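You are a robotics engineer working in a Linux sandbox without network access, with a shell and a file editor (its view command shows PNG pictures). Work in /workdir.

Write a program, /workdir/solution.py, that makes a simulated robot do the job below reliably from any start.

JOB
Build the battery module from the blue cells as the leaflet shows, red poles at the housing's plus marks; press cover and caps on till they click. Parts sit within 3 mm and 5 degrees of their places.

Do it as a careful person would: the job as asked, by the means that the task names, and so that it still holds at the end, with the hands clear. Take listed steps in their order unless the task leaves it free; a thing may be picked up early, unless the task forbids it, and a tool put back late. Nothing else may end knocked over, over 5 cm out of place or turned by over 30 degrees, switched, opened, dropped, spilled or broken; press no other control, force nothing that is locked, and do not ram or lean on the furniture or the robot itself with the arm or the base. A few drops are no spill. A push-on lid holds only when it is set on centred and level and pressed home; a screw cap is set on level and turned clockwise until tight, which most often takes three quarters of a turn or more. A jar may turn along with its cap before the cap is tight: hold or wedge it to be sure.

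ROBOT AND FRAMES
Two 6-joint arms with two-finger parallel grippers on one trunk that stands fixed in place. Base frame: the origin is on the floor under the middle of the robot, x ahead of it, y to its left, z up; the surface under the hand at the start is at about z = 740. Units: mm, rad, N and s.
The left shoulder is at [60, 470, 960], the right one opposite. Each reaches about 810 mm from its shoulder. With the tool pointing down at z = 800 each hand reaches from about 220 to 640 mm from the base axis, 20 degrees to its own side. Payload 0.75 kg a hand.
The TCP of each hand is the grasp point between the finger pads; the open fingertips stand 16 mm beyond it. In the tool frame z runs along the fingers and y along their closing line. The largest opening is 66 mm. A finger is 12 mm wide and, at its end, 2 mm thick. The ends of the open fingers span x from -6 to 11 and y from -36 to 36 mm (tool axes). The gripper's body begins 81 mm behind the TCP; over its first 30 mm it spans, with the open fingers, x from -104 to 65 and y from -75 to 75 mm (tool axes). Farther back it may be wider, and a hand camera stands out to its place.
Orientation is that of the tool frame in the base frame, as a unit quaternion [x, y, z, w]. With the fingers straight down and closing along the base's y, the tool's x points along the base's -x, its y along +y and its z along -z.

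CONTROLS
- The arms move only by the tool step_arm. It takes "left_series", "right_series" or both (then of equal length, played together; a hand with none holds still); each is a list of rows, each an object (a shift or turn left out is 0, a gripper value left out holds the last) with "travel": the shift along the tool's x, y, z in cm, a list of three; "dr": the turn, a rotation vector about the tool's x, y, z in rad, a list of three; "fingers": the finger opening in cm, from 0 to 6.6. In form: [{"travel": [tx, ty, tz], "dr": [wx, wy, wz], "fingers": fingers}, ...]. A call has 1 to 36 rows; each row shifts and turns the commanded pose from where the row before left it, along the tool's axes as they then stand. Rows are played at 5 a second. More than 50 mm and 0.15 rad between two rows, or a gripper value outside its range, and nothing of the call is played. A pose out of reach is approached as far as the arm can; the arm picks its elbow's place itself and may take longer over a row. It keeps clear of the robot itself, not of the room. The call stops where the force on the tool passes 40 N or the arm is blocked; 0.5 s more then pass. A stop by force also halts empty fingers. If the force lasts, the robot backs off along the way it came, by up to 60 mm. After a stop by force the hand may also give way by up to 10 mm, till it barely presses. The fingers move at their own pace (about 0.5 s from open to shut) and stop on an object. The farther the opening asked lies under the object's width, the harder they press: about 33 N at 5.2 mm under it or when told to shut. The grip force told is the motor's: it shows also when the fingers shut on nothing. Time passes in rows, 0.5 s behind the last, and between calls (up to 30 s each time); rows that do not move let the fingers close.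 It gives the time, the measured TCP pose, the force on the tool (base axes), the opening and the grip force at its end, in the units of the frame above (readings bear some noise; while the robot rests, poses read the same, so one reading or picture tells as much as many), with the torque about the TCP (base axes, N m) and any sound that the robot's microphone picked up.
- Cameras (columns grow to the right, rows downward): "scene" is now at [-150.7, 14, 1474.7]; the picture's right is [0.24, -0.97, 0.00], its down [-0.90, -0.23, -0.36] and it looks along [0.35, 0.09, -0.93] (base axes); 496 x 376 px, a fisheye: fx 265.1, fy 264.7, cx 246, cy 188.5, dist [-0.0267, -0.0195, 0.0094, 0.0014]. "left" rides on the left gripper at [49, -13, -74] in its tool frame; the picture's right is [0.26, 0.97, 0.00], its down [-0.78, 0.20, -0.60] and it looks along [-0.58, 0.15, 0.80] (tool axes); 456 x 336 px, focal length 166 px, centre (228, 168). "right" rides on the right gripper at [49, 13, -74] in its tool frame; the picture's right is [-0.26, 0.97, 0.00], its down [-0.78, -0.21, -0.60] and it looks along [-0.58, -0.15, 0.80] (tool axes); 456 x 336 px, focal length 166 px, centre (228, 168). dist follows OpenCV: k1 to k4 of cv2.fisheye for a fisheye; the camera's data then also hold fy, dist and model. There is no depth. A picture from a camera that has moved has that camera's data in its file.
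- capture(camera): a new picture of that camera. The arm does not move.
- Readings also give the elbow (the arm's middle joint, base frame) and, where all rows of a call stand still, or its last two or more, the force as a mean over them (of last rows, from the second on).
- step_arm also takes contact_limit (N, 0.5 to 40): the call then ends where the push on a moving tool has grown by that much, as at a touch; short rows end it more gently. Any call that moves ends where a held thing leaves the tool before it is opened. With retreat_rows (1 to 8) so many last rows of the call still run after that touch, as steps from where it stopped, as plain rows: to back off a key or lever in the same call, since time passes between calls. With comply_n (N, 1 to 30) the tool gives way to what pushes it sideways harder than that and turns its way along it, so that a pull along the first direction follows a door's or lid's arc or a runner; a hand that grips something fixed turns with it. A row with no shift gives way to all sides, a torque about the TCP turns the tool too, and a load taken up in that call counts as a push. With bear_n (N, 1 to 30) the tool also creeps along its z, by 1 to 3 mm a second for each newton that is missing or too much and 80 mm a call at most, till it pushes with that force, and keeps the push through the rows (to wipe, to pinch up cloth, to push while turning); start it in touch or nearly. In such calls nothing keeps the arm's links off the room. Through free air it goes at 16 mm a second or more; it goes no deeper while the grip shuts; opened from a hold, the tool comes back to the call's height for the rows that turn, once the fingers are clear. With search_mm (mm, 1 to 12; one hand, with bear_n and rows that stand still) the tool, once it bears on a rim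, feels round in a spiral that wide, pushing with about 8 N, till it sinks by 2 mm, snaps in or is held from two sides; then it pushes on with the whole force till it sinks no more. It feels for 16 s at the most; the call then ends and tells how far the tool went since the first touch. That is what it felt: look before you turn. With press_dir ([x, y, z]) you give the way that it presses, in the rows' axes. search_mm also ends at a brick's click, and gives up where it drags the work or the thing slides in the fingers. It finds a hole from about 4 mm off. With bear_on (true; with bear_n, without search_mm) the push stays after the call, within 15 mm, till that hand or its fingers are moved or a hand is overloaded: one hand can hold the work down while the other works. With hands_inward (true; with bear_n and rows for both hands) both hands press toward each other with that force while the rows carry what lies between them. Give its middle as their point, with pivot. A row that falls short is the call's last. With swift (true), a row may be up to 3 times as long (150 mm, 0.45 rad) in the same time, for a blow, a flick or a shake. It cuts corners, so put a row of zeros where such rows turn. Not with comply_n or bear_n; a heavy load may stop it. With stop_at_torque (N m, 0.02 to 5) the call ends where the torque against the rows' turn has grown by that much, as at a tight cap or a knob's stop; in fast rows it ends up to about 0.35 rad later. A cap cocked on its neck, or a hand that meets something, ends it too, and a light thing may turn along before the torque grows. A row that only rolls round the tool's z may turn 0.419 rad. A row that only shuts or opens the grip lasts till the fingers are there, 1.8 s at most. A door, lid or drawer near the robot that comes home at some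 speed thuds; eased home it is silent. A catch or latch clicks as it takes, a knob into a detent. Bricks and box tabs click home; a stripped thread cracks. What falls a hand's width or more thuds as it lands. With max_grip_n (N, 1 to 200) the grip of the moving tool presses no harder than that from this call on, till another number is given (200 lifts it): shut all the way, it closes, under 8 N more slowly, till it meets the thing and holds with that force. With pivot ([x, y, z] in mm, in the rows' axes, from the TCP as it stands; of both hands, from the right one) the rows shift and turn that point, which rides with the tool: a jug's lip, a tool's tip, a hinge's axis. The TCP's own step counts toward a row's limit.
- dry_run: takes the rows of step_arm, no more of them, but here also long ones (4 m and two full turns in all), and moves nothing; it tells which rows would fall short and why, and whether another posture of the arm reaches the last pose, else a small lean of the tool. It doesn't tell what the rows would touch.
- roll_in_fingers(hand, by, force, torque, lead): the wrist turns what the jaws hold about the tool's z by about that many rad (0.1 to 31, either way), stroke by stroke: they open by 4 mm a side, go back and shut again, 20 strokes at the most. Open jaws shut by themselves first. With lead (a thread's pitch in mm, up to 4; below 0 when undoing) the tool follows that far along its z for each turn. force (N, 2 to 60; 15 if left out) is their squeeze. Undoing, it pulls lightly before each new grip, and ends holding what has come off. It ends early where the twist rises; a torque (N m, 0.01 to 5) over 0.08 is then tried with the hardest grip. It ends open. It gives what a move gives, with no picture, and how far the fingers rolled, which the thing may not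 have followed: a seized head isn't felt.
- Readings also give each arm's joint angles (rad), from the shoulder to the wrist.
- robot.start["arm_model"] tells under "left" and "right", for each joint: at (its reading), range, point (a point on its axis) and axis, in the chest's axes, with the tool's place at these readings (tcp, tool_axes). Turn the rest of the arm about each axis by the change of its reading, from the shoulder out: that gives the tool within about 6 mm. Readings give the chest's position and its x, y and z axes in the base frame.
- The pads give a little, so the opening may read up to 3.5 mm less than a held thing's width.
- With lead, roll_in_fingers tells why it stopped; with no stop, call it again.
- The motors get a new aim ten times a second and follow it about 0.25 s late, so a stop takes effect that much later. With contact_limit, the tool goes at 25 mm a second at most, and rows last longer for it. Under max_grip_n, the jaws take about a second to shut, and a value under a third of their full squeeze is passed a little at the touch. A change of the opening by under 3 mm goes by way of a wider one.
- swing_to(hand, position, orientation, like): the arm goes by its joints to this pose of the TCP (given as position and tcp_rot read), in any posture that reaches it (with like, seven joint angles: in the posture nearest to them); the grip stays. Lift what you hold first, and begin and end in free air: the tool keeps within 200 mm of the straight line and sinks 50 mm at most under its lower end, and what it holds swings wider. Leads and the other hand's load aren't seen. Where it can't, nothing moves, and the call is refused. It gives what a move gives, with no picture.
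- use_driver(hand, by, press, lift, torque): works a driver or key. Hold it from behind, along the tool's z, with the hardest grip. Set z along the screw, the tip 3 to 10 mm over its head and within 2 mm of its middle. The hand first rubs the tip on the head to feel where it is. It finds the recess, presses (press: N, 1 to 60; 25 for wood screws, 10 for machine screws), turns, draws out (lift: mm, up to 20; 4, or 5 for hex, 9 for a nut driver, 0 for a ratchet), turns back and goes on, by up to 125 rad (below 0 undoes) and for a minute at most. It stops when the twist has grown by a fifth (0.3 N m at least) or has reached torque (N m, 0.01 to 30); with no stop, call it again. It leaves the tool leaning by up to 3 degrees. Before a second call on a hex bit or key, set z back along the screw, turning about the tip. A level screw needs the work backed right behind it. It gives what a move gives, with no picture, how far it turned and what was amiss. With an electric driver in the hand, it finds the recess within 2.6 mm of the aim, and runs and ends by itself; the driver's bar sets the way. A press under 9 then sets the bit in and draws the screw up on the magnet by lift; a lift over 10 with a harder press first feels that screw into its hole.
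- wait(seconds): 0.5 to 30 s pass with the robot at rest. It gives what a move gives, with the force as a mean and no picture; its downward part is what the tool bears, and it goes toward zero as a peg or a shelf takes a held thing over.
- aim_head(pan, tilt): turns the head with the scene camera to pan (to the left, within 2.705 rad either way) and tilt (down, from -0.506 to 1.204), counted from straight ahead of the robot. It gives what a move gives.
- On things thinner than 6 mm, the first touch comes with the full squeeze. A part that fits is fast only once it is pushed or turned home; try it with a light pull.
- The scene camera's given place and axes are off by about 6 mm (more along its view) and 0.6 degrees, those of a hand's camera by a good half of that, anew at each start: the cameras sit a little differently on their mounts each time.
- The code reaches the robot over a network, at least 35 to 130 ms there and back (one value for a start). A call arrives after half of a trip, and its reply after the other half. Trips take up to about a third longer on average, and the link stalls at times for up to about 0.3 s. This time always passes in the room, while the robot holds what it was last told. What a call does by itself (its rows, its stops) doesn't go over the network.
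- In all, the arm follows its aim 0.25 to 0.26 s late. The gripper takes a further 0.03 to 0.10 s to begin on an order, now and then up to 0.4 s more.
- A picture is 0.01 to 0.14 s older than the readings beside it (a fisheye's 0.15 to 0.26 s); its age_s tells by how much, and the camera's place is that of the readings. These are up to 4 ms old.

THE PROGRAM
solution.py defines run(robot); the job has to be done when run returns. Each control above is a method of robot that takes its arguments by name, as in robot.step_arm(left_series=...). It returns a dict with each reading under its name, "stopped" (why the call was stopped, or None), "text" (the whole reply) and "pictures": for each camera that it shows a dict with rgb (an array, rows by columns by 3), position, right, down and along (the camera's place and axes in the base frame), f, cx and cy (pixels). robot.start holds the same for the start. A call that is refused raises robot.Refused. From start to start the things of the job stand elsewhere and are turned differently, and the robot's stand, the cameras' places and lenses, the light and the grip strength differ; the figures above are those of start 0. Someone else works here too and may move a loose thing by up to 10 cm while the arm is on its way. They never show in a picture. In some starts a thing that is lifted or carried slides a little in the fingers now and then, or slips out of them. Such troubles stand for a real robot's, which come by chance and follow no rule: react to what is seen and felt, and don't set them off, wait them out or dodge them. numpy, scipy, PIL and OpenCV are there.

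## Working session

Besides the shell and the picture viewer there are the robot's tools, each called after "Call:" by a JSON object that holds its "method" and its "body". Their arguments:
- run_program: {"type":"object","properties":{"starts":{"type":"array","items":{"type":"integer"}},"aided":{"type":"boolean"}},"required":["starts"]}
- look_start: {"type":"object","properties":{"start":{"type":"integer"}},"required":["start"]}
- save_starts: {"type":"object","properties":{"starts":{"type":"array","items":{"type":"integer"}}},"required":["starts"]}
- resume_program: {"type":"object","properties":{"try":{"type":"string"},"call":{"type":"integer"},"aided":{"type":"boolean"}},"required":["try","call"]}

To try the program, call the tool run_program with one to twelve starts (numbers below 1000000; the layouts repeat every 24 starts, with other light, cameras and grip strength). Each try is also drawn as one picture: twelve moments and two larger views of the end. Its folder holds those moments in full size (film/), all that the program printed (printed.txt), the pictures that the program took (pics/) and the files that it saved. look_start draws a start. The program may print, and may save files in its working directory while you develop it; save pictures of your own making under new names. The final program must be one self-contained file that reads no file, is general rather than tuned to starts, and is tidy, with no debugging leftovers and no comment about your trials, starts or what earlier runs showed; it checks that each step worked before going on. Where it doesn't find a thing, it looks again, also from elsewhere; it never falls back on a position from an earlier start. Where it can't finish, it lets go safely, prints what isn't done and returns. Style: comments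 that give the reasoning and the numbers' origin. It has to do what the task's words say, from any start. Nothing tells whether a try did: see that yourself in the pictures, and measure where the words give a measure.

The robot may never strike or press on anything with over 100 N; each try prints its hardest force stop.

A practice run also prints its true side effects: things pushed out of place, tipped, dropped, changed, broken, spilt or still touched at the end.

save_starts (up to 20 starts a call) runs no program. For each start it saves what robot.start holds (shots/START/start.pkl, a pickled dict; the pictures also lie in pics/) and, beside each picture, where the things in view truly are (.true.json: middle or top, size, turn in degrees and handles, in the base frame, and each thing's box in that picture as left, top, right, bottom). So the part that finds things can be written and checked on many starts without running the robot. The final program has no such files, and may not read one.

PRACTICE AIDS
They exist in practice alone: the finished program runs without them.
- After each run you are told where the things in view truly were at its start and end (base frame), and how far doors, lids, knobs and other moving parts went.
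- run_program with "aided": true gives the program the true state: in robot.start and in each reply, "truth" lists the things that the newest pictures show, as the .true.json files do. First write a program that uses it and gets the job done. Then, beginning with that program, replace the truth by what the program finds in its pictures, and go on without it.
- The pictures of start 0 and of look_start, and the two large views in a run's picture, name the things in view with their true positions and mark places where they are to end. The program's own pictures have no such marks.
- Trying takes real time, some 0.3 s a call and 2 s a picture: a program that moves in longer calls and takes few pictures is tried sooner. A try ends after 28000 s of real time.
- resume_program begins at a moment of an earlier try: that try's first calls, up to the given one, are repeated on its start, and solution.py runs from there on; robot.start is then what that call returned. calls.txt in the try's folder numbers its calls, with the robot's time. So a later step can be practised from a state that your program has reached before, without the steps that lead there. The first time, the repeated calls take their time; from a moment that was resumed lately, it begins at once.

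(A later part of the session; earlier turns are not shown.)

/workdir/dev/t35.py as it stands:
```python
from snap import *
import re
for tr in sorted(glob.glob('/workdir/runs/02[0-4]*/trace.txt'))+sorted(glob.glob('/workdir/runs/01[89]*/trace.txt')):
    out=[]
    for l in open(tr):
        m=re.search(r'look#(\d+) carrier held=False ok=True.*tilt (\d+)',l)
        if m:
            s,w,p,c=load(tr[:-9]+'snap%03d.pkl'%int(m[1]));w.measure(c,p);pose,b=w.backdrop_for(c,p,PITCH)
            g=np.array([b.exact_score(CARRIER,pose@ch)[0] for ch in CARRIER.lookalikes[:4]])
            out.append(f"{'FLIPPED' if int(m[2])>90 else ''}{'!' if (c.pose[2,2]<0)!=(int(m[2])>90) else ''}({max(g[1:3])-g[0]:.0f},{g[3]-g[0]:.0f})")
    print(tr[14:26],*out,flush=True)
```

```bash
cd /workdir; cat src/d_*.py
```

```text
# -------------------------------------------------------------------------------------------------- what is known where

MOUNTS = {side: shift((48.6, -sign * 12.85, -73.8)) @ turn(Z, sign * 165.165 * DEG) @ turn(Y, 36.63 * DEG)
          @ turn(Z, -np.pi / 2) for side, sign in zip(SIDES, (1, -1))}      # the hand cameras as the task gives them

# An arm's 24 errors: the zero of each joint, the place of its base, a lasting twist of the tool, and a drifting one for
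# whatever changes with posture and load. Their sizes were measured by comparing readings with pictures.
DRIFT = spread(0.7, 0.15)
ARM_DOUBT = np.r_[np.array([1.2, 0.6, 0.6, 3, 3, 4]) * DEG, spread((5, 5, 2.5), 0.35), spread((1, 1, 2), 0.35), DRIFT]
CAMERA_DOUBT = {"left": ARM_DOUBT, "right": ARM_DOUBT, "scene": spread((5, 5, 9), 0.6)}
CAMERA_SLOTS = {"left": np.arange(24), "right": np.arange(24, 48), "scene": np.arange(48, 54)}
MOST_THINGS = 24

# How the work station is furnished, seen from the housing (x, y, degrees). The pictures refine these places.
NEIGHBOURS = ((TRAY, -305, -20, 0), (RACK, 300, 95, 0), (BIN, 440, 360, 2), (CLIPBOARD, -520, 360, 86))


@dataclass(eq=False)
class Thing:
    kind: Kind
    pose: np.ndarray            # in the base frame; while held, in the tool's
    slots: np.ndarray           # its rows in the filter
    hand: str = None
    built_in: bool = False
    failed_picks: int = 0

    @property
    def middle(self):
        return apply(self.pose, self.kind.shape.middle[None])[0]


class Relief:
    """The height of everything on the table, on a 1 mm grid."""
    CORNER, SIZE = np.array([100, -800]), np.array([900, 1600])
    RADII = (0, 2, 4, 6, 8, 12, 18, 32)

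    def __init__(self, things):
        self.heights = np.zeros(self.SIZE, np.uint8)
        # The robot keeps its hands off its own beam (x < 190, 105 mm high) and shoulders; sizes as dry_run gives them.
        self.heights[:90] = 105
        self.heights[:50, 230:430] = self.heights[:50, 1170:1370] = 255
        for thing in things:
            shape = thing.kind.shape
            for corners, planes in zip(shape.solids, shape.planes):
                self.add_solid(apply(thing.pose, corners), planes @ inv(thing.pose))

    def add_solid(self, corners, planes):
        low = np.clip(np.floor(corners[:, :2].min(0)).astype(int) - self.CORNER, 0, self.SIZE - 1)
        high = np.clip(np.ceil(corners[:, :2].max(0)).astype(int) - self.CORNER + 1, low + 1, self.SIZE)
        patch = self.heights[low[0]:high[0], low[1]:high[1]]
        mask = np.zeros_like(patch)
        outline = cv2.convexHull(np.round(corners[:, :2] - self.CORNER - low)[:, ::-1].astype(np.int32))
        cv2.fillConvexPoly(mask, outline, 1)
        x, y = np.ogrid[low[0]:high[0], low[1]:high[1]]
        top = np.full(patch.shape, corners[:, 2].max())
        for a, b, c, d in planes[planes[:, 2] > 0.25]:
            top = np.minimum(top, -(a * (x + self.CORNER[0]) + b * (y + self.CORNER[1]) + d) / c)
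        np.maximum(patch, np.clip(top - TABLE + 0.5, 0, 255).astype(np.uint8) * mask, out=patch)

    def cells(self, points):
        index = np.clip(points[..., :2] + (0.5 - self.CORNER), 0, self.SIZE - 1).astype(int)
        return index[..., 0], index[..., 1]

    def height(self, points, within=0):
        return TABLE + (self.widened[..., self.RADII.index(within)] if within else self.heights)[self.cells(points)]

    @cached_property
    def widened(self):
        """The greatest height within each of RADII."""
        layers = [self.heights]
        for step in np.diff(self.RADII):
            circle = np.hypot(*np.mgrid[-step:step + 1, -step:step + 1]) < step + 0.3
            layers.append(cv2.dilate(layers[-1], np.uint8(circle)))
        return np.stack(layers, -1)

    def clearance(self, points):
        """About how far each point is from anything, up to 32 mm; below 0 inside."""
        above = (points[..., 2:] - TABLE).astype(np.float32) - self.widened[self.cells(points)]
        return np.minimum(above, np.float32(self.RADII)).max(-1)


class World:
    """The things on the table and the errors of arms and cameras, with their joint covariance."""

    def __init__(self):
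        self.things, self.mat = [], None
        self.mishaps = []       # tool poses at which something went wrong
        self.mirages = []       # places where a part seemed to lie but could not be picked up
        self.mounts = dict(MOUNTS)
        self.errors = {camera: np.zeros(len(slots)) for camera, slots in CAMERA_SLOTS.items()}
        self.seen_at = {side: np.zeros(6) for side in SIDES}
        self.covariance = np.zeros((54 + 6 * MOST_THINGS,) * 2)
        self.rng = np.random.default_rng(0)
        self.doubt_cameras()

    # ---- bookkeeping

    def reset(self, slots, doubt):
        self.covariance[slots], self.covariance[:, slots] = 0, 0
        self.covariance[slots, slots] = doubt ** 2

    def doubt_cameras(self, share=1):
        for camera, slots in CAMERA_SLOTS.items():
            self.reset(slots, CAMERA_DOUBT[camera] * (share if camera in SIDES else 1))

    def doubt(self, thing, doubt, afresh=True):
        """Sets or widens the uncertainty of a thing; doubt is about its middle, in the axes its pose is given in."""
        if afresh:
            self.reset(thing.slots, np.zeros(6))
        carry = adjoint(inv(thing.pose) @ shift(thing.middle)) * doubt
        self.covariance[np.ix_(thing.slots, thing.slots)] += carry @ carry.T

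    def doubt_loose(self, thing):
        """The uncertainty of a thing just found. One that lies flat on the mat has its height and tilt from the mat."""
        flat = (thing.kind in FIXTURES or thing.kind not in (CELL, CARRIER) and thing.pose[2, 2] > 0.99999
                and abs(thing.pose[2, 3] - TABLE) < 0.1)
        self.doubt(thing, spread((6, 6, 0.2), (0.1, 0.1, 6)) if flat else spread(4, 5))

    def add(self, kind, pose):
        taken = {thing.slots[0] for thing in self.things}
        first = next(slot for slot in range(54, len(self.covariance), 6) if slot not in taken)
        thing = Thing(kind, pose, np.arange(first, first + 6))
        self.things.append(thing)
        self.doubt_loose(thing)
        return thing

    def update(self, rows, misses, doubt):
        gain = self.covariance @ rows.T @ np.linalg.inv(rows @ self.covariance @ rows.T + np.diag(doubt ** 2))
        self.covariance -= gain @ rows @ self.covariance
        self.correct(gain @ misses)

    def tie(self, thing, base, pose, doubt):
        """An update of the filter from knowing that a thing rests on another one at about this pose."""
        rows = np.zeros((6, len(self.covariance)))
        rows[:, thing.slots], rows[:, base.slots] = np.eye(6), -adjoint(inv(thing.pose) @ base.pose)
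        self.update(rows, untwist(inv(thing.pose) @ pose), doubt)

    def settle(self, part):
        """Likewise from knowing that a part with nothing else under it touches the mat with its lowest corner."""
        shape, up = part.kind.shape, part.pose[2, :3]
        lowest = shape.corners[(shape.corners @ up).argmin()]
        height = lowest @ up + part.pose[2, 3] - TABLE
        if 1 < abs(height) < 10 and (self.relief(part).height(apply(part.pose, shape.spots)) == TABLE).all():
            rows = np.zeros((1, len(self.covariance)))
            rows[0, part.slots] = np.r_[up, np.cross(lowest, up)]
            self.update(rows, [-height], np.array([0.7]))

    def correct(self, change):
        for camera, slots in CAMERA_SLOTS.items():
            self.errors[camera] = self.errors[camera] + change[slots]
        for thing in self.things:
            thing.pose = thing.pose @ twist(change[thing.slots])

    def saved(self):
        return deepcopy(([thing.pose for thing in self.things], self.errors, self.seen_at, self.covariance))

    def restore(self, saved):
        poses, self.errors, self.seen_at, self.covariance = deepcopy(saved)
        for thing, pose in zip(self.things, poses):
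            thing.pose = pose

    @property
    def housing(self):
        return self.things[0]

    def all_of(self, kind):
        return [thing for thing in self.things if thing.kind is kind]

    def relief(self, *without):
        return Relief([thing for thing in self.things if not thing.hand and thing not in without])

    # ---- the arms as they truly are

    def ends(self, side):
        errors = self.errors[side]
        return shift(SHOULDER[side]) @ twist(errors[6:12]), twist(errors[12:18] + errors[18:])

    def tool(self, side, joints):
        base, tip = self.ends(side)
        return base @ chain(joints + self.errors[side][:6])[-1] @ tip

    def joints(self, side, tool):
        """What the joints have to read for the tool truly to be at these poses."""
        base, tip = self.ends(side)
        joints = solve_joints(inv(base) @ tool @ inv(tip)) - self.errors[side][:6]
        return (joints + np.pi) % (2 * np.pi) - np.pi

    def place_camera(self, picture):
        """Updates the picture's pose. Returns how its errors move the camera, as twists in the camera's axes."""
        side = picture.camera
        if side == "scene":
            picture.pose = picture.told @ twist(self.errors[side])
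            return np.eye(6)
        tool = self.tool(side, picture.joints)
        picture.pose = tool @ self.mounts[side]
        by_joints, by_base = jacobian(picture.joints + self.errors[side][:6]), adjoint(inv(tool) @ self.ends(side)[0])
        return adjoint(inv(self.mounts[side])) @ np.c_[by_joints, by_base, np.eye(6), np.eye(6)]

    # ---- fitting to pictures

    def seen_from(self, picture, thing):
        return inv(self.mounts[thing.hand] if thing.hand else picture.pose) @ thing.pose

    def scene(self, picture, things=None):
        """The things, the mat and the camera's own fingers, posed as the camera sees them."""
        scene = [(thing.kind.shape, self.seen_from(picture, thing))
                 for thing in (self.things if things is None else things)]
        scene.append((self.mat, inv(picture.pose)))
        return scene + self.fingers(picture)

    def fingers(self, picture):
        return [(shape, inv(self.mounts[picture.camera]) @ shift(sign * picture.gap / 2 * Y))
                for shape, sign in zip(FINGERS, both(1)) if picture.camera in SIDES]

    def backdrop(self, picture, without=None, around=None):
        return Backdrop(picture, self.scene(picture, [thing for thing in self.things if thing is not without]), around)

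    def fit_mount(self, pictures):
        """Finds where a hand camera sits from the outline of its fingers: a grid search, then an edge fit."""
        mount = self.mounts[pictures[0].camera] = self.mounts[pictures[0].camera].copy()

        def blades(views):
            for picture in views:
                scene = self.fingers(picture)
                for index, (_, pose) in enumerate(scene):
                    points, across, paints = picture.outline(scene, index)
                    tip = (paints[0] != paints[1]) & (points[:, 2] > -15)
                    yield picture, pose, (points[tip], across[tip], paints[:, tip])

        # The fingers have creases that look like their outline, but the mat never shows inside of them.
        past = cv2.GaussianBlur(np.max([picture.fits[MAT] for picture in pictures], 0), (0, 0), 1.2).astype(np.float32)
        offsets, contrast = grid(np.arange(-10, 11), np.arange(-10, 11), np.arange(-14, 15, 2)), 0
        for picture, pose, (points, across, paints) in blades(pictures[:1]):
            outward = 2 * across * np.where(paints[0] == FINGER, 1, -1)[:, None]
            pixels = picture.project(apply(pose, points) - (offsets @ mount[:3, :3])[:, None])
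            outer, inner = (cv2.remap(past, (pixels + step).astype(np.float32), None, cv2.INTER_LINEAR)
                            for step in (outward, -outward))
            contrast = contrast + (outer - inner).sum(1)
        mount[:3, 3] += offsets[contrast.argmax()]
        for reach in (3, 2, 2):
            equations = [picture.edge_equations(pose, outline, reach) for picture, pose, outline in blades(pictures)]
            mount[:3, 3] -= np.linalg.solve(sum(e[0] for e in equations)[:3, :3], sum(e[1] for e in equations)[:3])

    def aim_roughly(self, picture, covariance):
        """The twist of the camera, drawn from its covariance, under which the known things' paints fit best."""
        rays = picture.rays(grid(np.arange(1, picture.size[0], 3), np.arange(1, picture.size[1], 3)))
        depth, paint, _ = cast(self.scene(picture), rays)
        paints = paint.reshape(-1, len(range(1, picture.size[1], 3))).astype(np.uint8)
        fingers = cv2.resize((paints.T == FINGER).astype(np.float32), tuple(picture.size))
        border = cv2.morphologyEx(np.where(np.isin(paints, (UNKNOWN, FINGER)), MAT, paints), cv2.MORPH_GRADIENT,
                                  np.ones((5, 5))).ravel() > 0
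        chosen = self.rng.permutation(np.flatnonzero(border & ~np.isin(paint, (UNKNOWN, FINGER))))[:900]
        if len(chosen) < 100:
            return np.zeros(6)
        points, paint = rays[chosen] * depth[chosen, None], paint[chosen]
        fits = picture.fits * (1 - fingers) + 140 * fingers     # what is hidden or out of view fits halfway
        best, root = np.zeros((1, 6)), np.linalg.cholesky(covariance)
        for count, scale, blur in ((2500, 1.4, 4), (600, 0.4, 3), (600, 0.25, 2), (400, 0.12, 1), (400, 0.06, 1)):
            soft = np.array([cv2.GaussianBlur(fit, (0, 0), blur) for fit in fits])
            steps = np.r_[best, np.resize(best, (count, 6)) + scale * self.rng.normal(size=(count, 6)) @ root.T]
            pixels = picture.project(apply(inv(twist(steps)).astype(np.float32), points.astype(np.float32)))
            column, row = np.moveaxis(np.clip(pixels + 0.5, 0, picture.size - 1).astype(int), -1, 0)
            score = np.where(picture.inside(pixels), soft[paint, row, column], 140).mean(1)
            best = steps[np.argsort(0.1 * (np.linalg.solve(root, steps.T) ** 2).sum(0) - score)[:12]]
        return best[0]

    def drift(self, picture):
        """The drifting error fades into a new one as the joints move, over about 1 rad."""
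        side = picture.camera
        kept = 0.98 * np.exp(-np.linalg.norm(picture.joints - self.seen_at[side]))
        slots, self.seen_at[side] = CAMERA_SLOTS[side][18:], picture.joints
        self.errors[side][18:] *= kept
        self.covariance[slots] *= kept
        self.covariance[:, slots] *= kept
        self.covariance[slots, slots] += (1 - kept ** 2) * DRIFT ** 2

    def observe(self, picture, without=()):
        """One update of the filter: the edges of all known things are drawn onto those of the picture.

        Returns for each thing in view the share of its edges that the picture bears out.
        """
        camera, own = picture.camera, CAMERA_SLOTS[picture.camera]
        if camera in SIDES:
            self.drift(picture)
        things = [thing for thing in self.things if thing not in without]
< truncated lines 288-309 >
...agueness(thing.kind.shape, pose))
                rows = np.zeros((6, len(prior)))
                rows[:, thing.slots] = np.eye(6)
                if not thing.hand:
                    rows[:, own] = -adjoint(inv(pose)) @ moves
                weight += rows.T @ soften @ matrix @ rows
                pull += rows.T @ soften @ vector
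            posterior = np.linalg.solve(np.eye(len(prior)) + prior @ weight, prior)
            change = posterior @ (pull + weight @ change)
        self.covariance = (posterior + posterior.T) / 2
        self.errors[camera] = errors
        for thing, pose in zip(things, poses):
            thing.pose = pose
        self.correct(change)
        self.place_camera(picture)
        return agreement

    # ---- finding things

    def find_mat(self, pictures):
        """Outlines the mat by a vote among the pictures, in which the closer ones count more."""
        places, votes = grid(np.arange(100, 1000, 3), np.arange(-800, 800, 3), [TABLE]), 0
        for picture in pictures:
            self.place_camera(picture)
            seen = apply(inv(picture.pose), places).astype(np.float32)
            density = Backdrop(picture, self.fingers(picture)).gain(seen, MAT)[1]
            votes = votes + density * (picture.fit(MAT, picture.project(seen)) - 0.5)
        wide = cv2.morphologyEx(np.uint8(votes > 0).reshape(300, -1), cv2.MORPH_OPEN, np.ones((9, 9))).ravel() > 0
        if wide.sum() < 9000:
            raise Setback("the mat is not in view")
        outline = cv2.approxPolyDP(cv2.convexHull(places[wide, :2].astype(np.float32)), 4, True)[:, 0]
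        self.mat = Shape([(np.array([(x, y, z) for x, y in outline for z in (TABLE - 1, TABLE - 0.3)]), MAT)])

    def inset(self, points):
        """How far inside the mat's edge each point lies."""
        sides = self.mat.planes[0][np.abs(self.mat.planes[0][:, 2]) < 0.5]
        return -(points[..., :2] @ sides[:, :2].T + sides[:, 3]).max(-1)

    def best_pose(self, kind, backdrops, place, rests, floors):
        """Tries a kind of thing near a place, in each rest on each floor. Returns the pose, its gain and its area."""
        shape, count = kind.shape, 240
        jitter = np.r_[np.ones(2) * (3 + 0.2 * shape.radius), 0]
        found = []
        for rest, floor in product(rests, floors):
            seeds = kind.resting(rest, (*place[:2], floor) + jitter * self.rng.normal(size=(count, 3)),
                                 np.linspace(0, 2 * np.pi, count))
            found.append(climb(shape, backdrops, seeds, np.r_[0.6 * jitter, 0, 0, 12 * DEG], self.rng,
                               10 if len(rests) == 1 else 6))
        return max(found, key=lambda result: result[1])

    def polish(self, kind, backdrops, pose, gain, area):
        """Lets a part tilt and rise as well, and tries the poses that look almost the same. Returns the best."""
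        shape = kind.shape
        if not kind.lookalikes:
            free = climb(shape, backdrops, pose[None].repeat(4, 0), spread(3, 10), self.rng)
            return free[0] if free[1] > gain + 0.25 * area else pose
        pose = climb(shape, backdrops, pose[None].repeat(12, 0), spread(5, 9), self.rng)[0]
        poses = [climb(shape, backdrops, (pose @ change)[None].repeat(3, 0), spread(2, 3), self.rng, 5)[0]
                 for change in kind.lookalikes]
        return max(poses, key=lambda pose: sum(backdrop.exact_score(kind, pose)[0] for backdrop in backdrops))

    def find(self, kind, backdrops, near=None, unusual=False):
        """Looks in the pictures for one more thing of a kind, and adds it to the world and the backdrops.

        Places are ranked by how much of the kind's paint all pictures show there; the best few are tried in full.
        """
        relief = self.relief()
        xs, ys = np.arange(180, 790, 4), np.arange(-660, 680, 4)
        if near is not None:
            xs, ys = (np.arange(c - near[1], c + near[1], 3) for c in near[0][:2])
        places = grid(xs, ys, [0])
        # Small parts lie on whatever is there. Large ones lie on or near the mat, unless they fell onto the module.
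        supports = [relief.height(places)] if kind in SMALL else [TABLE] + unusual * [relief.height(places, 18)]
        size = min(kind.shape.radius / 4, 16) / (xs[1] - xs[0])
        votes = []
        levels = {CELL: (14, 50), HOUSING: (30,)}.get(kind, (np.clip(kind.shape.middle[2], 4, 12),))
        for support, level in product(supports, levels):
            places[:, 2] = support + level
            gains = weights = 0
            for backdrop in backdrops:
                gain, density = backdrop.gain(apply(backdrop.view, places).astype(np.float32), kind.paint)
                gains, weights = gains + np.maximum(gain, -0.3) * np.sqrt(density), weights + np.sqrt(density)
            vote = (gains / (weights + 0.3 + 0.03 * len(backdrops))).reshape(len(xs), len(ys))
            # Paint that goes on beyond the size of the part belongs to something else.
            votes.append(cv2.GaussianBlur(vote, (0, 0), size) - cv2.GaussianBlur(vote, (0, 0), 4 * size).clip(0))
        possible = self.inset(places) > 0
        if kind in SMALL:       # the next work station's things begin about 600 mm from the housing
            possible &= np.abs(places[:, 1] - self.housing.middle[1]) < 560
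        if kind in SMALL and near is None:      # the housing's marks and clamps would pass for small parts
            possible &= (np.abs(apply(inv(self.housing.pose), places)[:, :2]) > (135, 50)).any(1)
        votes = np.where(possible, np.max(votes, 0).ravel(), -1)
        best, reach = (0.1, None), 0.7 * kind.shape.radius + 8
        for _ in range(5):
            place = places[votes.argmax()]
            if votes.max() < -0.12:
                break
            votes[np.linalg.norm(places - place, axis=1) < reach] = -1
            sights = np.array([backdrop.gain(apply(backdrop.view, place + 10 * Z[None]), kind.paint)[1][0]
                               for backdrop in backdrops])
            views = [backdrops[index] for index in np.argsort(-sights)[:6] if sights[index] > 0]
            if not views:
                continue
            ground = relief.height(place + grid(*[(-4, 0, 4)] * 2, [0]))
            floors = [ground.min() if kind in SMALL else TABLE]
            if kind not in SMALL and unusual and ground.max() > TABLE + 40:
                floors.append(ground.max())
            found = self.best_pose(kind, views, place, kind.rests if unusual else kind.rests[:kind.usual], floors)
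            pose = found[0] if kind in FIXTURES else self.polish(kind, views, *found)
            gain, area, forfeit = sum(backdrop.exact_score(kind, pose) for backdrop in views)
            quality = (gain - 2 * forfeit) / (area + 20 + 6 * len(backdrops))
            middle = apply(pose, kind.shape.middle[None])[0]
            if any(np.linalg.norm(middle - mirage) < 40 for mirage in self.mirages):
                quality /= 2
            if quality > best[0] and self.inset(middle) > 2:
                best = quality, pose
            if best[0] > (0.5 if kind.count > 1 else 0.75):
                break
        if best[1] is None:
            return None
        thing = self.add(kind, best[1])
        for backdrop in backdrops:
            backdrop.draw([(kind.shape, backdrop.view @ thing.pose)])
        return thing

    def backdrop_for(self, thing, picture, margin=0):
        """The thing's pose in the base frame, and the patch of the picture round it with all else drawn in."""
        pose, shape = picture.pose @ self.seen_from(picture, thing), thing.kind.shape
        return pose, self.backdrop(picture, thing, (apply(pose, shape.middle[None])[0], shape.radius + margin))

    def presence(self, thing, pictures):
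        """How well the pictures bear out that the thing is where it is believed to be, from -1 to 1."""
        gain, area = 0, 20
        for pose, backdrop in (self.backdrop_for(thing, picture) for picture in pictures):
            gain, area = backdrop.exact_score(thing.kind, pose)[:2] + (gain, area)
        return gain / area

    def reacquire(self, thing, picture, steps):
        """Moves a thing to the pose nearby where its paints fit best. Returns whether they fit much better there."""
        pose, backdrop = self.backdrop_for(thing, picture, 4 * steps[0])
        found = climb(thing.kind.shape, [backdrop], pose[None].repeat(8, 0), steps, self.rng, 8)[0]
        (before, area, _), (after, _, _) = (backdrop.exact_score(thing.kind, guess) for guess in (pose, found))
        thing.pose = thing.pose @ inv(pose) @ found
        self.doubt(thing, spread(3, 5))
        return after > before + 0.15 * area + 20

    def tell_apart(self, thing, pictures):
        """Takes on a pose that looks almost the same if 100 px or more speak for it. Returns whether there is one."""
        gains = sum(np.array([backdrop.exact_score(thing.kind, pose @ change)[0] for change in thing.kind.lookalikes])
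                    for pose, backdrop in (self.backdrop_for(thing, picture, PITCH) for picture in pictures))
        if gains.max() < gains[0] + 100:
            return False
        thing.pose = thing.pose @ thing.kind.lookalikes[gains.argmax()]
        self.doubt(thing, spread(2, 3))
        return True

    def measure(self, part, picture):
        """Fits a part, and all else in view, to a close picture. Returns whether the part is there.

        Edges pull a part in only from about 3 mm away, so poses that its paints suggest are tried as well. The best fit
        is judged mostly by the edges, since silver on the white carrier hardly shows by its paint.
        """
        for thing in self.things:
            if thing.kind in PARTS:     # any part may have been nudged a little
                self.doubt(thing, spread((0.1, 0.1, 0.02), (0.03, 0.03, 0.1)), afresh=False)
        self.doubt(part, spread(1, 1.5), afresh=False)
        start, believed = self.saved(), part.pose
        best = 0, start

        def fit(prior):
            self.covariance = prior.copy()
            agreement = self.observe(picture).get(part, 0)
            return agreement + 0.5 * np.clip(self.presence(part, [picture]), 0, 1) - doubtfulness()

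        def doubtfulness():
            """A held part slides a little between the jaws, but never through them; a loose one is on the mat."""
            if not part.hand:
                return 2 * (self.inset(part.middle) < 0)
            slide = apply(part.pose @ inv(believed), TIP[None])[0] - TIP
            return 2 * (abs(slide[1]) > 4) + 0.01 * np.linalg.norm(slide)

        for steps in (None, spread(4, 7), spread(9, 20)):
            self.restore(start)
            self.place_camera(picture)
            # A small loose part has so few edges that other things could pass for it, unless its paints speak for it.
            unsettled = best[0] < 0.75 and (part.hand or part.kind not in SMALL)
            if steps is None or self.reacquire(part, picture, steps) or unsettled:
                prior = self.covariance
                score = fit(prior)
                if steps is None and score < 0.5:       # the first fit may only have brought the right edges in reach
                    score = fit(prior)
                enough = 0.3 if part.hand and steps is None else 0.5    # the jaws' gap already vouches for a held part
                if score > max(best[0], enough):
                    best = score + 0.05, self.saved()
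            if steps is not None and best[0] > 0.9:
                break
        self.restore(best[1])
        self.place_camera(picture)
        if best[1] is not start and not part.hand:
            for _ in range(2):
                if part.kind.lookalikes and self.tell_apart(part, [picture]):
                    self.observe(picture)
            self.settle(part)
        return best[1] is not start

    def find_station(self, picture):
        """Finds mat and housing in a scene picture, then the fixtures that stand round the housing."""
        self.find_mat([picture])
        backdrop = self.backdrop(picture)
        housing = self.find(HOUSING, [backdrop])
        if not housing:
            raise Setback("the housing is not in view")
        if housing.pose[0, 1] < 0:      # its marks are too small to tell from here; they face the worker's side
            housing.pose = housing.pose @ turn(Z, np.pi)
        for _ in range(3):
            housing.pose = climb(HOUSING.shape, [self.backdrop(picture, housing)], housing.pose[None].repeat(12, 0),
                                 spread((8, 8, 0), (0, 0, 5)), self.rng)[0]
        self.observe(picture)
        for kind, x, y, yaw in NEIGHBOURS:
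            self.add(kind, housing.pose @ shift((x, y, -6)) @ turn(Z, yaw * DEG))
        doubt = spread((45, 45, 0), (0, 0, 10))
        seeds = housing.pose @ shift((20, 290, -6)) @ twist(doubt * self.rng.normal(size=(400, 6)))
        self.add(LEAFLET, climb(LEAFLET.shape, [self.backdrop(picture)], seeds, doubt / 2, self.rng)[0])
        self.observe(picture)

    def find_parts(self, pictures, kinds, **how):
        """Looks in the pictures for all parts of these kinds that are still missing."""
        for picture in pictures:
            self.place_camera(picture)
        backdrops = [self.backdrop(picture) for picture in pictures]
        for kind in kinds:
            while self.missing(kind) and self.find(kind, backdrops, **how):
                pass

    def missing(self, kind):
        return len(self.all_of(kind)) < kind.count

    def weed_out(self, things, pictures):
        """Forgets those of the things that the pictures don't bear out."""
        for picture in pictures:
            self.place_camera(picture)
        for thing in things:
            if thing.kind in PARTS and self.presence(thing, pictures) < 0.4:
                self.things.remove(thing)

    def take_stock(self, pictures):
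        """From a first round of pictures: the cameras' mounts, the arms' errors and the parts.

        The large parts sharpen the cameras' poses, which in turn brings out the small ones.
        """
        for side in SIDES:
            self.fit_mount([picture for picture in pictures if picture.camera == side])
        for kinds in ((CELL, CARRIER, COVER), PARTS, ()):
            for picture in pictures:
                self.observe(picture)
            self.find_mat(pictures)     # from the head alone, the table's front face passes for 16 mm more of mat
            for thing in self.things:
                if thing.kind.lookalikes and kinds:
                    self.tell_apart(thing, pictures)
            self.weed_out(self.things.copy(), pictures)
            if not kinds:
                break
            self.find_parts(pictures, kinds)
            # The same pictures are about to be used again; what they told before must not count twice.
            self.doubt_cameras(1 / 3)
            for thing in self.things:
                self.doubt_loose(thing)
```

```bash
cd /workdir/dev; export OMP_NUM_THREADS=1; cat snap.py; sed "s#sorted(glob.glob('/workdir/runs/02\[0-4\]\*/trace.txt'))+sorted(glob.glob('/workdir/runs/01\[89\]\*/trace.txt'))#['/workdir/runs/018_start128/trace.txt']#" t35.py > t35b.py; time python3 t35b.py; cat /tmp/src_023/*.py > sol.py; python3 t35b.py; cat ../src/*.py > sol.py
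```

```text
import pickle,glob
from sol import *
np.set_printoptions(precision=1,suppress=True,linewidth=190)
KIND={k.name:k for k in FIXTURES+PARTS}
NAME = {'blue cell': CELL, 'module housing': HOUSING, 'busbar carrier': CARRIER, 'copper strap': COPPER_STRAP, 'silver strap': SILVER_STRAP, 'busbar cover': COVER, 'red pole cap': RED_CAP, 'black pole cap': BLACK_CAP}
def world_of(s):
    w=World();w.things=[Thing(KIND[n],p,sl,h,b) for n,p,sl,h,b in s['things']];w.errors={k:v.copy() for k,v in s['errors'].items()};w.mounts=dict(s['mounts']);w.seen_at=dict(s['seen_at']);w.covariance=s['cov'].copy();w.mat=Shape([(s['mat'],MAT)]);return w
def load(f):
    s=pickle.load(open(f,'rb'));w=world_of(s);d=dict(s['data']);d['rgb']=cv2.imdecode(d['rgb'],1)
    pal=Palette();pal.mat,pal.level=s['palette'];p=Picture(s['side'],d,pal,s['reply']);w.place_camera(p)
    return s,w,p,w.things[s['part']]
def error(s,w,p,part):
    c=[t for t in s['truth'] if NAME.get(t['name']) is part.kind]
    if not c: return np.full(3,np.nan),np.full(3,np.nan)
    pose=w.tool(p.camera,p.joints)@part.pose if part.hand else part.pose
    m=apply(inv(w.housing.pose)@pose,part.kind.shape.middle[None])[0]
    H=shift((*s['H']['centre'][:2],746))@turn(Z,s['H']['yaw']*DEG)
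    q=apply(inv(H),np.array([t['centre'] for t in c],float));i=np.linalg.norm(q-m,axis=1).argmin()
    return q[i],m-q[i]
def overlay(w,p,k=2,fingers=True):
    im=cv2.resize(p.rgb,None,fx=k,fy=k,interpolation=cv2.INTER_CUBIC);sc=w.scene(p)
    for i in list(range(len(w.things)))+([len(sc)-2,len(sc)-1] if fingers else []):
        for u in p.project(apply(sc[i][1],p.outline(sc,i)[0])): cv2.circle(im,tuple(np.round(((u+.5)*k-.5)*4).astype(int)),3,(255,255,0) if i<len(w.things) else (255,0,0),-1,cv2.LINE_AA,2)
    return im
018_start128 (-47,-126) (-148,-223) (-1464,-2129) FLIPPED(-284,-4) FLIPPED(-118,0) FLIPPED(-111,0) FLIPPED(-168,0) FLIPPED(-101,0) FLIPPED!(77,-3) FLIPPED(-25,0)
018_start128 (-1188,-2638) (-175,-353) (-1379,-3380) FLIPPED(-1046,-4) FLIPPED(-399,0) FLIPPED(-455,0) FLIPPED(-635,0) FLIPPED(-416,0) FLIPPED(-263,0) FLIPPED(-207,0)
real	0m11.054s
user	0m10.896s
sys	0m0.117s
```

```bash
cd /workdir/dev; export OMP_NUM_THREADS=1; grep -n "carrier\|Setback\|END" ../runs/024_start243/trace.txt | cut -c1-180 | head -30; ls -t t3*.py t4*.py 2>/dev/null | head; cat t34.py
```

```text
44: ROOM carrier [ 586. -104.  748.] up-1.00 right cost 31.1 home False stop None rough True w59 lean 45
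47:    look#1 carrier held=False ok=True pres 0.76 agree 0.50 d [-0.7  0.   0.5] [0.1 0.  0. ] true [272.  96.  15.] yaw -7 tilt 0 err [  0.6  -0.6 -13.1]
53:    look#2 carrier held=True ok=True pres 0.29 agree 0.60 d [ 1.5  0.  -1.3] [ 0.1  0.4 -0.7] true [271.  99.  59.] yaw -7 tilt 0 err [  0.4  -0.3 -12.6]
57:    look#3 carrier held=True ok=False pres -0.97 agree 0.07/0.07/0.10/0.08 d [0. 0. 0.] [0. 0. 0.] true [ 436. -117.  141.] yaw 34 tilt 125 err [-12.1   0.9   9.5]
63:    look#4 carrier held=False ok=False pres -0.46 agree 0.00/0.00/0.02/0.01 d [0. 0. 0.] [0. 0. 0.] true [ 442. -136.   -2.] yaw 19 tilt 162 err [-18.9  20.1 106.8]
68: PUSH carrier [ 359.3 -266.7  840.8] 297.01 283.11
91:SEARCHED carrier [ 305.1 -338.6  841.9] -> [([360.0, -277.0, 748.0], np.float64(-0.99))]  true [ 442. -136.   -2.] yaw 19 tilt 162 err [-1.5  2.6  5.3]
92: ROOM carrier [ 360. -277.  748.] up-0.99 right cost 33.6 home False stop None rough True w59 lean 24
96:    look#5 carrier held=False ok=True pres 0.87 agree 0.14/0.14/0.53 d [0.8 0.1 4.1] [27.6 -1.9 -0.1] true [ 442. -136.   -2.] yaw 19 tilt 162 err [-1.  -0.9  1.6]
97:Setback: the carrier lies otherwise than was thought
98: PUSH carrier [ 356.4 -277.6  744.7] 167.99 158.09
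121:SEARCHED carrier [ 428.  -232.4  745.2] -> [([397.0, -241.0, 745.0], np.float64(-0.98))]  true [407. -95.  -2.] yaw 42 tilt 162 err [-1.6 -0.5  1.5]
122: ROOM carrier [ 397. -241.  745.] up-0.98 right cost 36.9 home False stop None rough True w59 lean 13
126:    look#6 carrier held=False ok=True pres 0.88 agree 0.78 d [ 0.8  0.5 -1.1] [-5.7  0.6  0.4] true [407. -95.  -2.] yaw 42 tilt 162 err [-0.1 -0.7  2.9]
136:    look#7 carrier held=True ok=True pres 0.76 agree 0.73 d [0.6 0.1 0.1] [ 0.1 -0.1 -0.4] true [407. -94.  43.] yaw 42 tilt 162 err [-0.2 -1.1  1.4]
140:    look#8 carrier held=True ok=False pres -0.71 agree 0.31/0.30/0.05/0.06 d [0. 0. 0.] [0. 0. 0.] true [419. 153. 168.] yaw 75 tilt 90 err [1.7 0.8 0.5]
146:    look#9 carrier held=False ok=False pres -0.66 agree 0.03/0.04/0.05/0.08 d [0. 0. 0.] [0. 0. 0.] true [462. 150. 109.] yaw -35 tilt 67 err [-42.4   3.3  13.1]
155:Setback: the carrier did not stay where it was put
163:SEARCHED carrier [ 646.  -250.8  867.5] -> [([632.0, -282.0, 751.0], np.float64(1.0))]  true [451. 140.   3.] yaw -30 tilt 0 err [-0.1 -1.3  3. ]
400:Setback: no cell is to be seen
458:Setback: no cell is to be seen
539: LEG carrier [ 633. -282.  751.] up1.00 right cost 13.8 home False stop [338. 207.] rough False w58.4 lean 30
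544:    look#50 carrier held=False ok=True pres 0.88 agree 0.64 d [-0.5  0.  -0.4] [-0.5 -0.2 -0. ] true [451. 140.   3.] yaw -30 tilt 0 err [ 0.1 -0.6  1.7]
550:    look#51 carrier held=True ok=True pres 0.59 agree 0.58 d [ 0.8  0.  -0.1] [-1.  -0.   0.2] true [452. 139.  44.] yaw -30 tilt 1 err [-1.  -0.8  1.8]
553:    look#52 carrier held=True ok=True pres 0.36 agree 0.53 d [ 0.1 -0.1 -0.1] [ 0.3  0.  -0.1] true [ -45. -148.   48.] yaw -22 tilt 1 err [-0.4  0.1  0.8]
559:    look#53 carrier held=False ok=True pres 0.92 agree 0.63 d [-0.6  0.4  0.4] [0.1 0.  0.1] true [ -45. -147.    3.] yaw -22 tilt 0 err [-0.  -0.1  1.7]
560: LEG carrier [337. 209. 750.] up1.00 left cost 2.3 home True stop None rough False w58.4 lean 0
566:    look#54 carrier held=False ok=True pres 0.90 agree 0.83 d [ 0.1 -0.6 -1.1] [-0.3  0.1 -0.2] true [ -45. -147.    3.] yaw -22 tilt 0 err [0.1 0.4 0.6]
572:    look#55 carrier held=True ok=True pres 0.69 agree 0.62 d [-0.2 -0.3  0.1] [-0.1 -0.1  0.1] true [ -47. -149.   47.] yaw -21 tilt 0 err [ 0.5 -0.1  0.3]
576:    look#56 carrier held=True ok=True pres 0.53 agree 0.67 d [ 0.1 -0.1  0.2] [0.1 0.2 0. ] true [  0.   1. 128.] yaw 0 tilt 0 err [-0.2 -0.5  0.9]
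t35b.py
t35.py
t34.py
t33.py
t32.py
t31.py
t30.py
t4.py
t3.py
from snap import *
ims=[]
def rect(w,p,c,x0):
    P=w.seen_from(p,c);g=grid(np.arange(29,-1,-.1),np.arange(x0-15,x0+15,.1),[3.9])[:,[1,0,2]]
    u=p.project(apply(P,g)).reshape(300,300,2).astype(np.float32);im=cv2.remap(p.rgb,u,None,cv2.INTER_CUBIC)
    for k in range(0,300,50): im[k,::4]=im[::4,k]=(0,0,255)
    return im,np.linalg.norm(u[150,0]-u[150,-1])*np.linalg.norm(u[0,150]-u[-1,150]) if p.inside(u).all() and (apply(P,g)[:,2]>10).all() else 0
L={-105:[],105:[]}
for f in sorted(glob.glob('/workdir/runs/024_start25[13579]/snap0[3-6]*.pkl')):
    s=pickle.load(open(f,'rb'))
    if s['things'][s['part']][0] not in('carrier','copper strap'): continue
    s,w,p,part=load(f);w.measure(part,p);c=w.all_of(CARRIER)[0]
    for x in L: L[x].append(rect(w,p,c,x))
cv2.imwrite('/tmp/m.png',np.vstack([np.hstack([i for i,a in sorted(L[x],key=lambda r:-r[1])[:5]]) for x in L])[...,::-1])
```

```bash
cd /workdir/dev; export OMP_NUM_THREADS=1; cat pics.py; sed -n 1,195p ../src/c_pictures.py
```

```text
import json,glob,re,ast
from snap import *
def postures(run):
    out={'left':[],'right':[]};side=gap=None
    for l in open(f'/workdir/runs/{run}/trace.txt'):
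        m=re.match(r'\s+(?:call|CALL)#\d+ t\d+ (\w) .*?gap([\d.]+)',l)
        if m: side,gap={'l':'left','r':'right'}[m[1]],float(m[2])
        m=re.search(r' at (\[.*?\]) aim',l)
        if m: out[side].append((np.array(ast.literal_eval(m[1])),gap))
    return out
def pictures(run,first=0,count=19):
    P=postures(run);pal={c:Palette() for c in('scene','left','right')};out=[]
    cams={s:shift(SHOULDER[s])@chain(np.array([q for q,_ in P[s]]))[-1]@MOUNTS[s] for s in SIDES}
    fs=[f for f in sorted(glob.glob(f'/workdir/runs/{run}/pics/*.png'),key=lambda f:int(f.split('/')[-1].split('_')[0])) if '/000_' not in f]
    for f in fs[first:first+count]:
        d=json.load(open(f[:-3]+'json'));d['rgb']=np.ascontiguousarray(cv2.imread(f)[...,::-1]);c=f[:-4].split('_')[-1];r=None
        if c in SIDES:
            e=np.linalg.norm(cams[c][:,:3,3]-d['position'],axis=1)+200*np.linalg.norm(cams[c][:,:3,2]-d['along'],axis=1)+200*np.linalg.norm(cams[c][:,:3,0]-d['right'],axis=1)
            q,gap=P[c][e.argmin()];s=-1 if c=='left' else 1
            r={c+'_joint angles':np.insert(q*np.array([s,1,1,s,1,s]),2,0),c+'_finger_gap':gap}
        out.append(Picture(c,d,pal[c],r))
    return out


# ------------------------------------------------------------------------------------------------------------- pictures

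class Palette:
    """Tells for one camera how well each pixel fits each paint, from 0 to 255.

    Colours are log(r/g) and log(b/g), which shading leaves alone. The mat serves as the reference for the camera's
    colour cast and exposure. The hues and limits were read off pictures of the parts.
    """
    MAT_COLOUR = np.array([-0.32, -0.12], np.float32)

    def __init__(self):
        self.mat, self.level = self.MAT_COLOUR, np.log(130)

    def follow_mat(self, colours, levels):
        """Moves the reference to the nearest cluster of colours; it stays where the picture shows little mat."""
        last = self.mat
        for width in (0.1, 0.1, 0.08, 0.06, 0.05, 0.04, 0.04):
            weights = np.exp(-0.5 * ((colours - self.mat) ** 2).sum(1) / width ** 2)
            self.mat = (weights @ colours + 50 * last) / (weights.sum() + 50)
        if (weights > 0.2).sum() > 200:
            self.level = np.median(levels[weights > 0.2])

    def fits(self, rgb):
        smooth = cv2.GaussianBlur(rgb.astype(np.float32), (0, 0), 0.6)
        logs = np.log(smooth + 10)
        colour, level = logs[..., ::2] - logs[..., 1:2], logs.mean(2)
        greenish = ((level > 4) & (colour[..., 0] < self.mat[0] + 0.17))[::3, ::3]
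        self.follow_mat(colour[::3, ::3][greenish], level[::3, ::3][greenish])
        colour, level = colour - self.mat + self.MAT_COLOUR, level - self.level
        vivid, hue = np.hypot(colour[..., 0], colour[..., 1]), np.degrees(np.arctan2(colour[..., 1], colour[..., 0]))

        def near(middle, width):
            return ramp(np.abs((hue - middle + 180) % 360 - 180), width + 8, width - 8)

        fits = np.zeros((HOLE,) + level.shape, np.float32)
        fits[MAT] = near(-160, 28) * ramp(vivid, 0.155, 0.26) * ramp(level, -0.95, -0.6)
        fits[BLUE] = near(128, 36) * ramp(vivid, 0.18, 0.38)
        fits[RED] = near(5, 25) * ramp(vivid, 0.1, 0.3)
        fits[COPPER] = near(-45, 28) * ramp(vivid, 0.05, 0.2)
        fits[YELLOW] = near(-82, 22) * ramp(vivid, 0.15, 0.4)
        dull = np.maximum(ramp(vivid, 0.32, 0.18), near(-160, 50))
        plain = dull * (1 - fits[MAT])
        fits[BLACK] = fits[FINGER] = plain * (0.3 + 0.7 * ramp(level, 0, -0.4))          # glare lightens black
        fits[GREY] = np.maximum(plain * ramp(level, -0.9, -0.45), 0.3 * fits[MAT])       # metal mirrors the mat
        fits[WHITE] = plain * ramp(level, -0.15, 0.2)
        # The rim of a black thing blurs into the mat; where copper glints, it turns yellow and then white.
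        fits[BLACK] = np.maximum(fits[BLACK], dull * ramp(level, -0.2, -0.55))
        red, blue = smooth[..., 0], smooth[..., 2]
        glint = np.maximum(plain * ramp(level, 0.35, 0.55), ramp(red, 225, 245))
        fits[COPPER] = np.maximum(fits[COPPER], glint * (0.6 + 0.4 * ramp(red - blue, 20, 50)))
        fits[PRINT], fits[UNKNOWN] = 1 - fits[MAT], 0.8
        return (fits * 255).astype(np.uint8)


class Picture:
    def __init__(self, camera, data, palette, reply):
        self.camera, self.rgb = camera, data["rgb"]
        self.size = np.array(self.rgb.shape[1::-1])
        self.focal = np.array([data["f"], data.get("fy", data["f"])], np.float32)
        self.centre = np.array([data["cx"], data["cy"]], np.float32) - 0.5
        self.bend = np.r_[data["dist"][::-1], 1].astype(np.float32) if data.get("model") == "fisheye" else None
        axes = np.array([data["right"], data["down"], data["along"]]).T
        self.pose = self.told = frame(Rotation.from_matrix(axes).as_matrix(), data["position"])
        self.fits = palette.fits(self.rgb)
        self.glare = cv2.erode(self.rgb.min(2), np.ones((5, 5))) > 240      # no edge shows where all is white
        if camera in SIDES:
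            self.joints, self.gap = read_joints(reply, camera), reply[camera + "_finger_gap"]

    def project(self, points):
        """Pixels for points in the camera's axes."""
        if self.bend is None:
            return points[..., :2] / np.maximum(points[..., 2:], 1) * self.focal + self.centre
        aside = np.hypot(points[..., :1], points[..., 1:2]) + 1e-6
        angle = np.arctan2(aside, points[..., 2:])
        return points[..., :2] / aside * angle * np.polyval(self.bend, angle ** 2) * self.focal + self.centre

    def rays(self, pixels):
        flat = (pixels - self.centre) / self.focal
        if self.bend is None:
            return unit(np.c_[flat, np.ones(len(flat))])
        angle = radius = np.linalg.norm(flat, axis=1, keepdims=True) + 1e-9
        for _ in range(6):
            angle = radius / np.polyval(self.bend, angle ** 2)
        return np.c_[flat / radius * np.sin(angle), np.cos(angle)]

    def inside(self, pixels, border=0):
        return ((pixels >= border) & (pixels <= self.size - 1 - border)).all(-1)

    def fit(self, paints, pixels):
        column, row = np.moveaxis(np.clip(pixels + 0.5, 0, self.size - 1).astype(int), -1, 0)
        return self.fits[paints, row, column] / 255

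    def outline(self, scene, index):
        """Points on the visible edges of one shape of the scene, about 3 px apart, with the paints on both sides."""
        shape, pose = scene[index]
        ends = apply(pose, shape.edges.reshape(-1, 3)).reshape(-1, 2, 3)
        ends = ends[(ends[..., 2] > 10).all(1)]
        lengths = np.linalg.norm(np.diff(self.project(ends), axis=1)[:, 0], axis=1)
        total = np.round(np.cumsum(np.minimum(lengths / 3, 60))).astype(int)
        counts = np.diff(total, prepend=0)
        edge = np.repeat(np.arange(len(ends)), counts)
        share = (np.arange(len(edge)) - (total - counts)[edge] + 0.5) / counts[edge]
        run = ends[edge, 1] - ends[edge, 0]
        points = ends[edge, 0] + share[:, None] * run
        seen = self.inside(self.project(points), 4)
        seen[seen] = cast(scene, unit(points[seen]))[0] > np.linalg.norm(points[seen], axis=1) - 0.3
        points, run = points[seen], run[seen]
        pixels = self.project(points)
        across = unit(self.project(points + 1e-3 * run) - pixels)[:, ::-1] * (-1, 1)
        # An edge can be measured only where no other one runs within 1.8 px of it.
        probes = pixels + np.multiply.outer((-1.8, -0.3, 0.3, 1.8), across)
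        _, paint, normal = cast(scene, self.rays(probes.reshape(-1, 2)))
        paint, normal = paint.reshape(4, -1), normal.reshape(4, -1, 3)
        flat = (normal[1:] * normal[:-1]).sum(2)
        crease = (flat[0] > 0.9) & (flat[1] < 0.7) & (flat[2] > 0.9)
        keep = (paint[0] == paint[1]) & (paint[2] == paint[3]) & ((paint[1] != paint[2]) | crease)
        keep &= ~self.glare[tuple(np.round(pixels[:, ::-1]).astype(int).T)]
        if shape not in FINGERS:
            keep &= (paint != FINGER).all(0)
        return apply(inv(pose), points[keep]), across[keep], paint[1:3, keep]

    def find_edges(self, pixels, across, paints, reach):
        """How far across each expected edge the picture's own edge lies, and how much that can be trusted."""
        steps = np.arange(-reach - 2, reach + 2.1, 0.5)
        line = pixels[:, None] + steps[:, None] * across[:, None]
        beside = (across[:, None, ::-1] * (1, -1))
        colours = sum(cv2.remap(self.rgb, (line + k * beside).astype(np.float32), None, cv2.INTER_LINEAR,
                                borderMode=cv2.BORDER_REPLICATE).astype(np.float32) for k in (-1, 0, 1))
        colours = 16 * np.sqrt(colours / 3 + 6)         # the root evens out the grain between dark and bright
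        slope = np.linalg.norm(colours[:, 3:] - colours[:, :-3], axis=2)
        before, here, after = slope[:, :-2], slope[:, 1:-1], slope[:, 2:]
        places = steps[1:-4] + 0.75
        sides = [0.15 + self.fit(paint[:, None], pixels[:, None] + (places + out)[:, None] * across[:, None])
                 for paint, out in zip(paints, both(2))]
        match = np.minimum(sides[0] * sides[1], 1) * ((here >= after) & (here > before))
        best = np.arange(len(pixels)), (np.sqrt(here) * match * np.exp(-0.5 * (places / reach) ** 2)).argmax(1)
        peak = 0.25 * (before - after)[best] / np.minimum((before - 2 * here + after)[best], -1e-6)
        return places[best[1]] + np.clip(peak, -0.5, 0.5), ramp(here[best], 6, 31) * match[best]

    def edge_equations(self, pose, outline, reach):
        """Normal equations for the twist that draws an outline onto the picture's edges, and the share that fits."""
        points, across, paints = outline
        seen = apply(pose, points)
        pixels = self.project(seen)
        offset, trust = self.find_edges(pixels, across, paints, reach)
        pull = np.stack([((self.project(seen + 0.1 * axis) - pixels) * across).sum(1) / 0.1
                         for axis in pose[:3, :3].T], 1)
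        rows = np.c_[pull, np.cross(points, pull)]
        weights = trust / (1 + (3 * offset / reach) ** 2)
        faint = np.isin(paints, (GREY, WHITE)).all(0) & (trust <= 0.2)     # metal on white may show no edge at all
        share = np.average((trust > 0.2) & (abs(offset) < 1), weights=1 - 0.6 * faint)
        return rows.T @ (rows * weights[:, None]), rows.T @ (weights * offset), share

    def vagueness(self, shape, pose):
        """The covariance of a pose that no number of edge points gets rid of, since neighbouring ones err alike.

        That is 0.15 mm and 0.15 degrees, and along the view as much as makes the outline 0.3 px wider or narrower.
        """
        sight = shape.middle - inv(pose)[:3, 3]
        along = np.r_[sight * np.linalg.norm(sight) * 0.3 / (self.focal[0] * shape.radius), 0, 0, 0]
        return np.diag(spread(0.15, 0.15) ** 2) + np.outer(along, along)


class Backdrop:
    """A picture with the known things drawn into it, against which guesses at one more thing are scored.

    A guess gains where it covers pixels of its own paint that nothing known accounts for, and loses where it covers
    pixels of another paint. Pixels hidden behind a known thing count for nothing.
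    """

    def __init__(self, picture, scene, around=None):
        self.picture, self.view = picture, inv(picture.pose)
        low, high = np.zeros(2, int), picture.size
        if around is not None:
            middle, radius = around
            pixels = picture.project(apply(self.view, middle + radius * grid(both(1), both(1), both(1))))
            low = np.clip(pixels.min(0), 0, picture.size - 4).astype(int)
            high = np.clip(pixels.max(0), low + 4, picture.size).astype(int)
        self.stride = 1 if np.prod(high - low) < 15000 else 2
        self.low, self.size = low, (high - low) // self.stride * self.stride
        self.rays = picture.rays(grid(*[np.arange(a, a + n, self.stride) + (self.stride - 1) / 2
                                        for a, n in zip(self.low[::-1], self.size[::-1])])[:, ::-1])
        self.fits = picture.fits[:, low[1]:low[1] + self.size[1], low[0]:low[0] + self.size[0]].reshape(HOLE, -1)
        self.coarse_depth, self.coarse_paint = np.full(len(self.rays), np.inf), np.zeros(len(self.rays), np.uint8)
        self.draw(scene)

    def draw(self, scene):
        def image(values):
            return values.reshape(self.size[::-1] // self.stride).repeat(self.stride, 0).repeat(self.stride, 1)

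        def widened(mask):      # known things may be drawn 2 px off
            return cv2.dilate(image(mask).astype(np.uint8), np.ones((5, 5))).ravel()
```

```bash
cd /workdir/dev; python3 m.py 024_start243 1 2 50 54; sed -n 120,140p ../src/b_shapes.py
```

```text
    solids = [(grid(both(90), both(32), (0, FLOOR)), BLACK), (grid(both(140), both(54.5), (-6, 0)), GREY)]
    for sign in both(1):
        solids += [(grid(both(118.5), (sign * 30, sign * 32.2), (0, 49)), BLACK),
                   (grid((sign * 90, sign * 118.5), both(29.9), (0, 94)), GREY),
                   (grid((sign * 118, sign * 132), both(24.6), (0, 16.5)), YELLOW)]
        solids += [(grid((sign * 94, sign * 118), (y * 33, y * 46.3), (0, 17)), YELLOW) for y in both(1)]
    solids += [(grid((x - 0.55, x + 0.55), both(31), (0, 48.8)), BLACK) for x in SLOTS[1:] - PITCH / 2]
    solids += [(disc(x, 30, 12.3, (-32.3, -31))[:, [0, 2, 1]], GREY if slot % 2 else RED)
               for slot, x in enumerate(SLOTS)]
    return solids


def carrier_solids():
    solids = [(grid(both(118.8), both(29.2), (0, 3.8)), WHITE)]
    solids += [(disc(x, y, 6.7, (-0.01, 3.81)), HOLE) for x in SLOTS for y in both(POLE)]
    solids += [(grid(both(length), both(width), (3.5, 3.95)) + (sign * END_STUD, 14, 0), WHITE)     # plus and minus
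               for sign, length, width in ((-1, 7, 2), (-1, 2, 7), (1, 7, 2))]
    for sign, mark in ((-1, RED), (1, BLACK)):
        solids += [(disc(sign * END_STUD, 14, 10.6, (3.5, 3.9)), mark),
                   (disc(sign * END_STUD, -POLE, 6.8, (3.5, 4.6)), GREY),
                   (disc(sign * END_STUD, -POLE, 2.4, (4, 18), 8), GREY),
```

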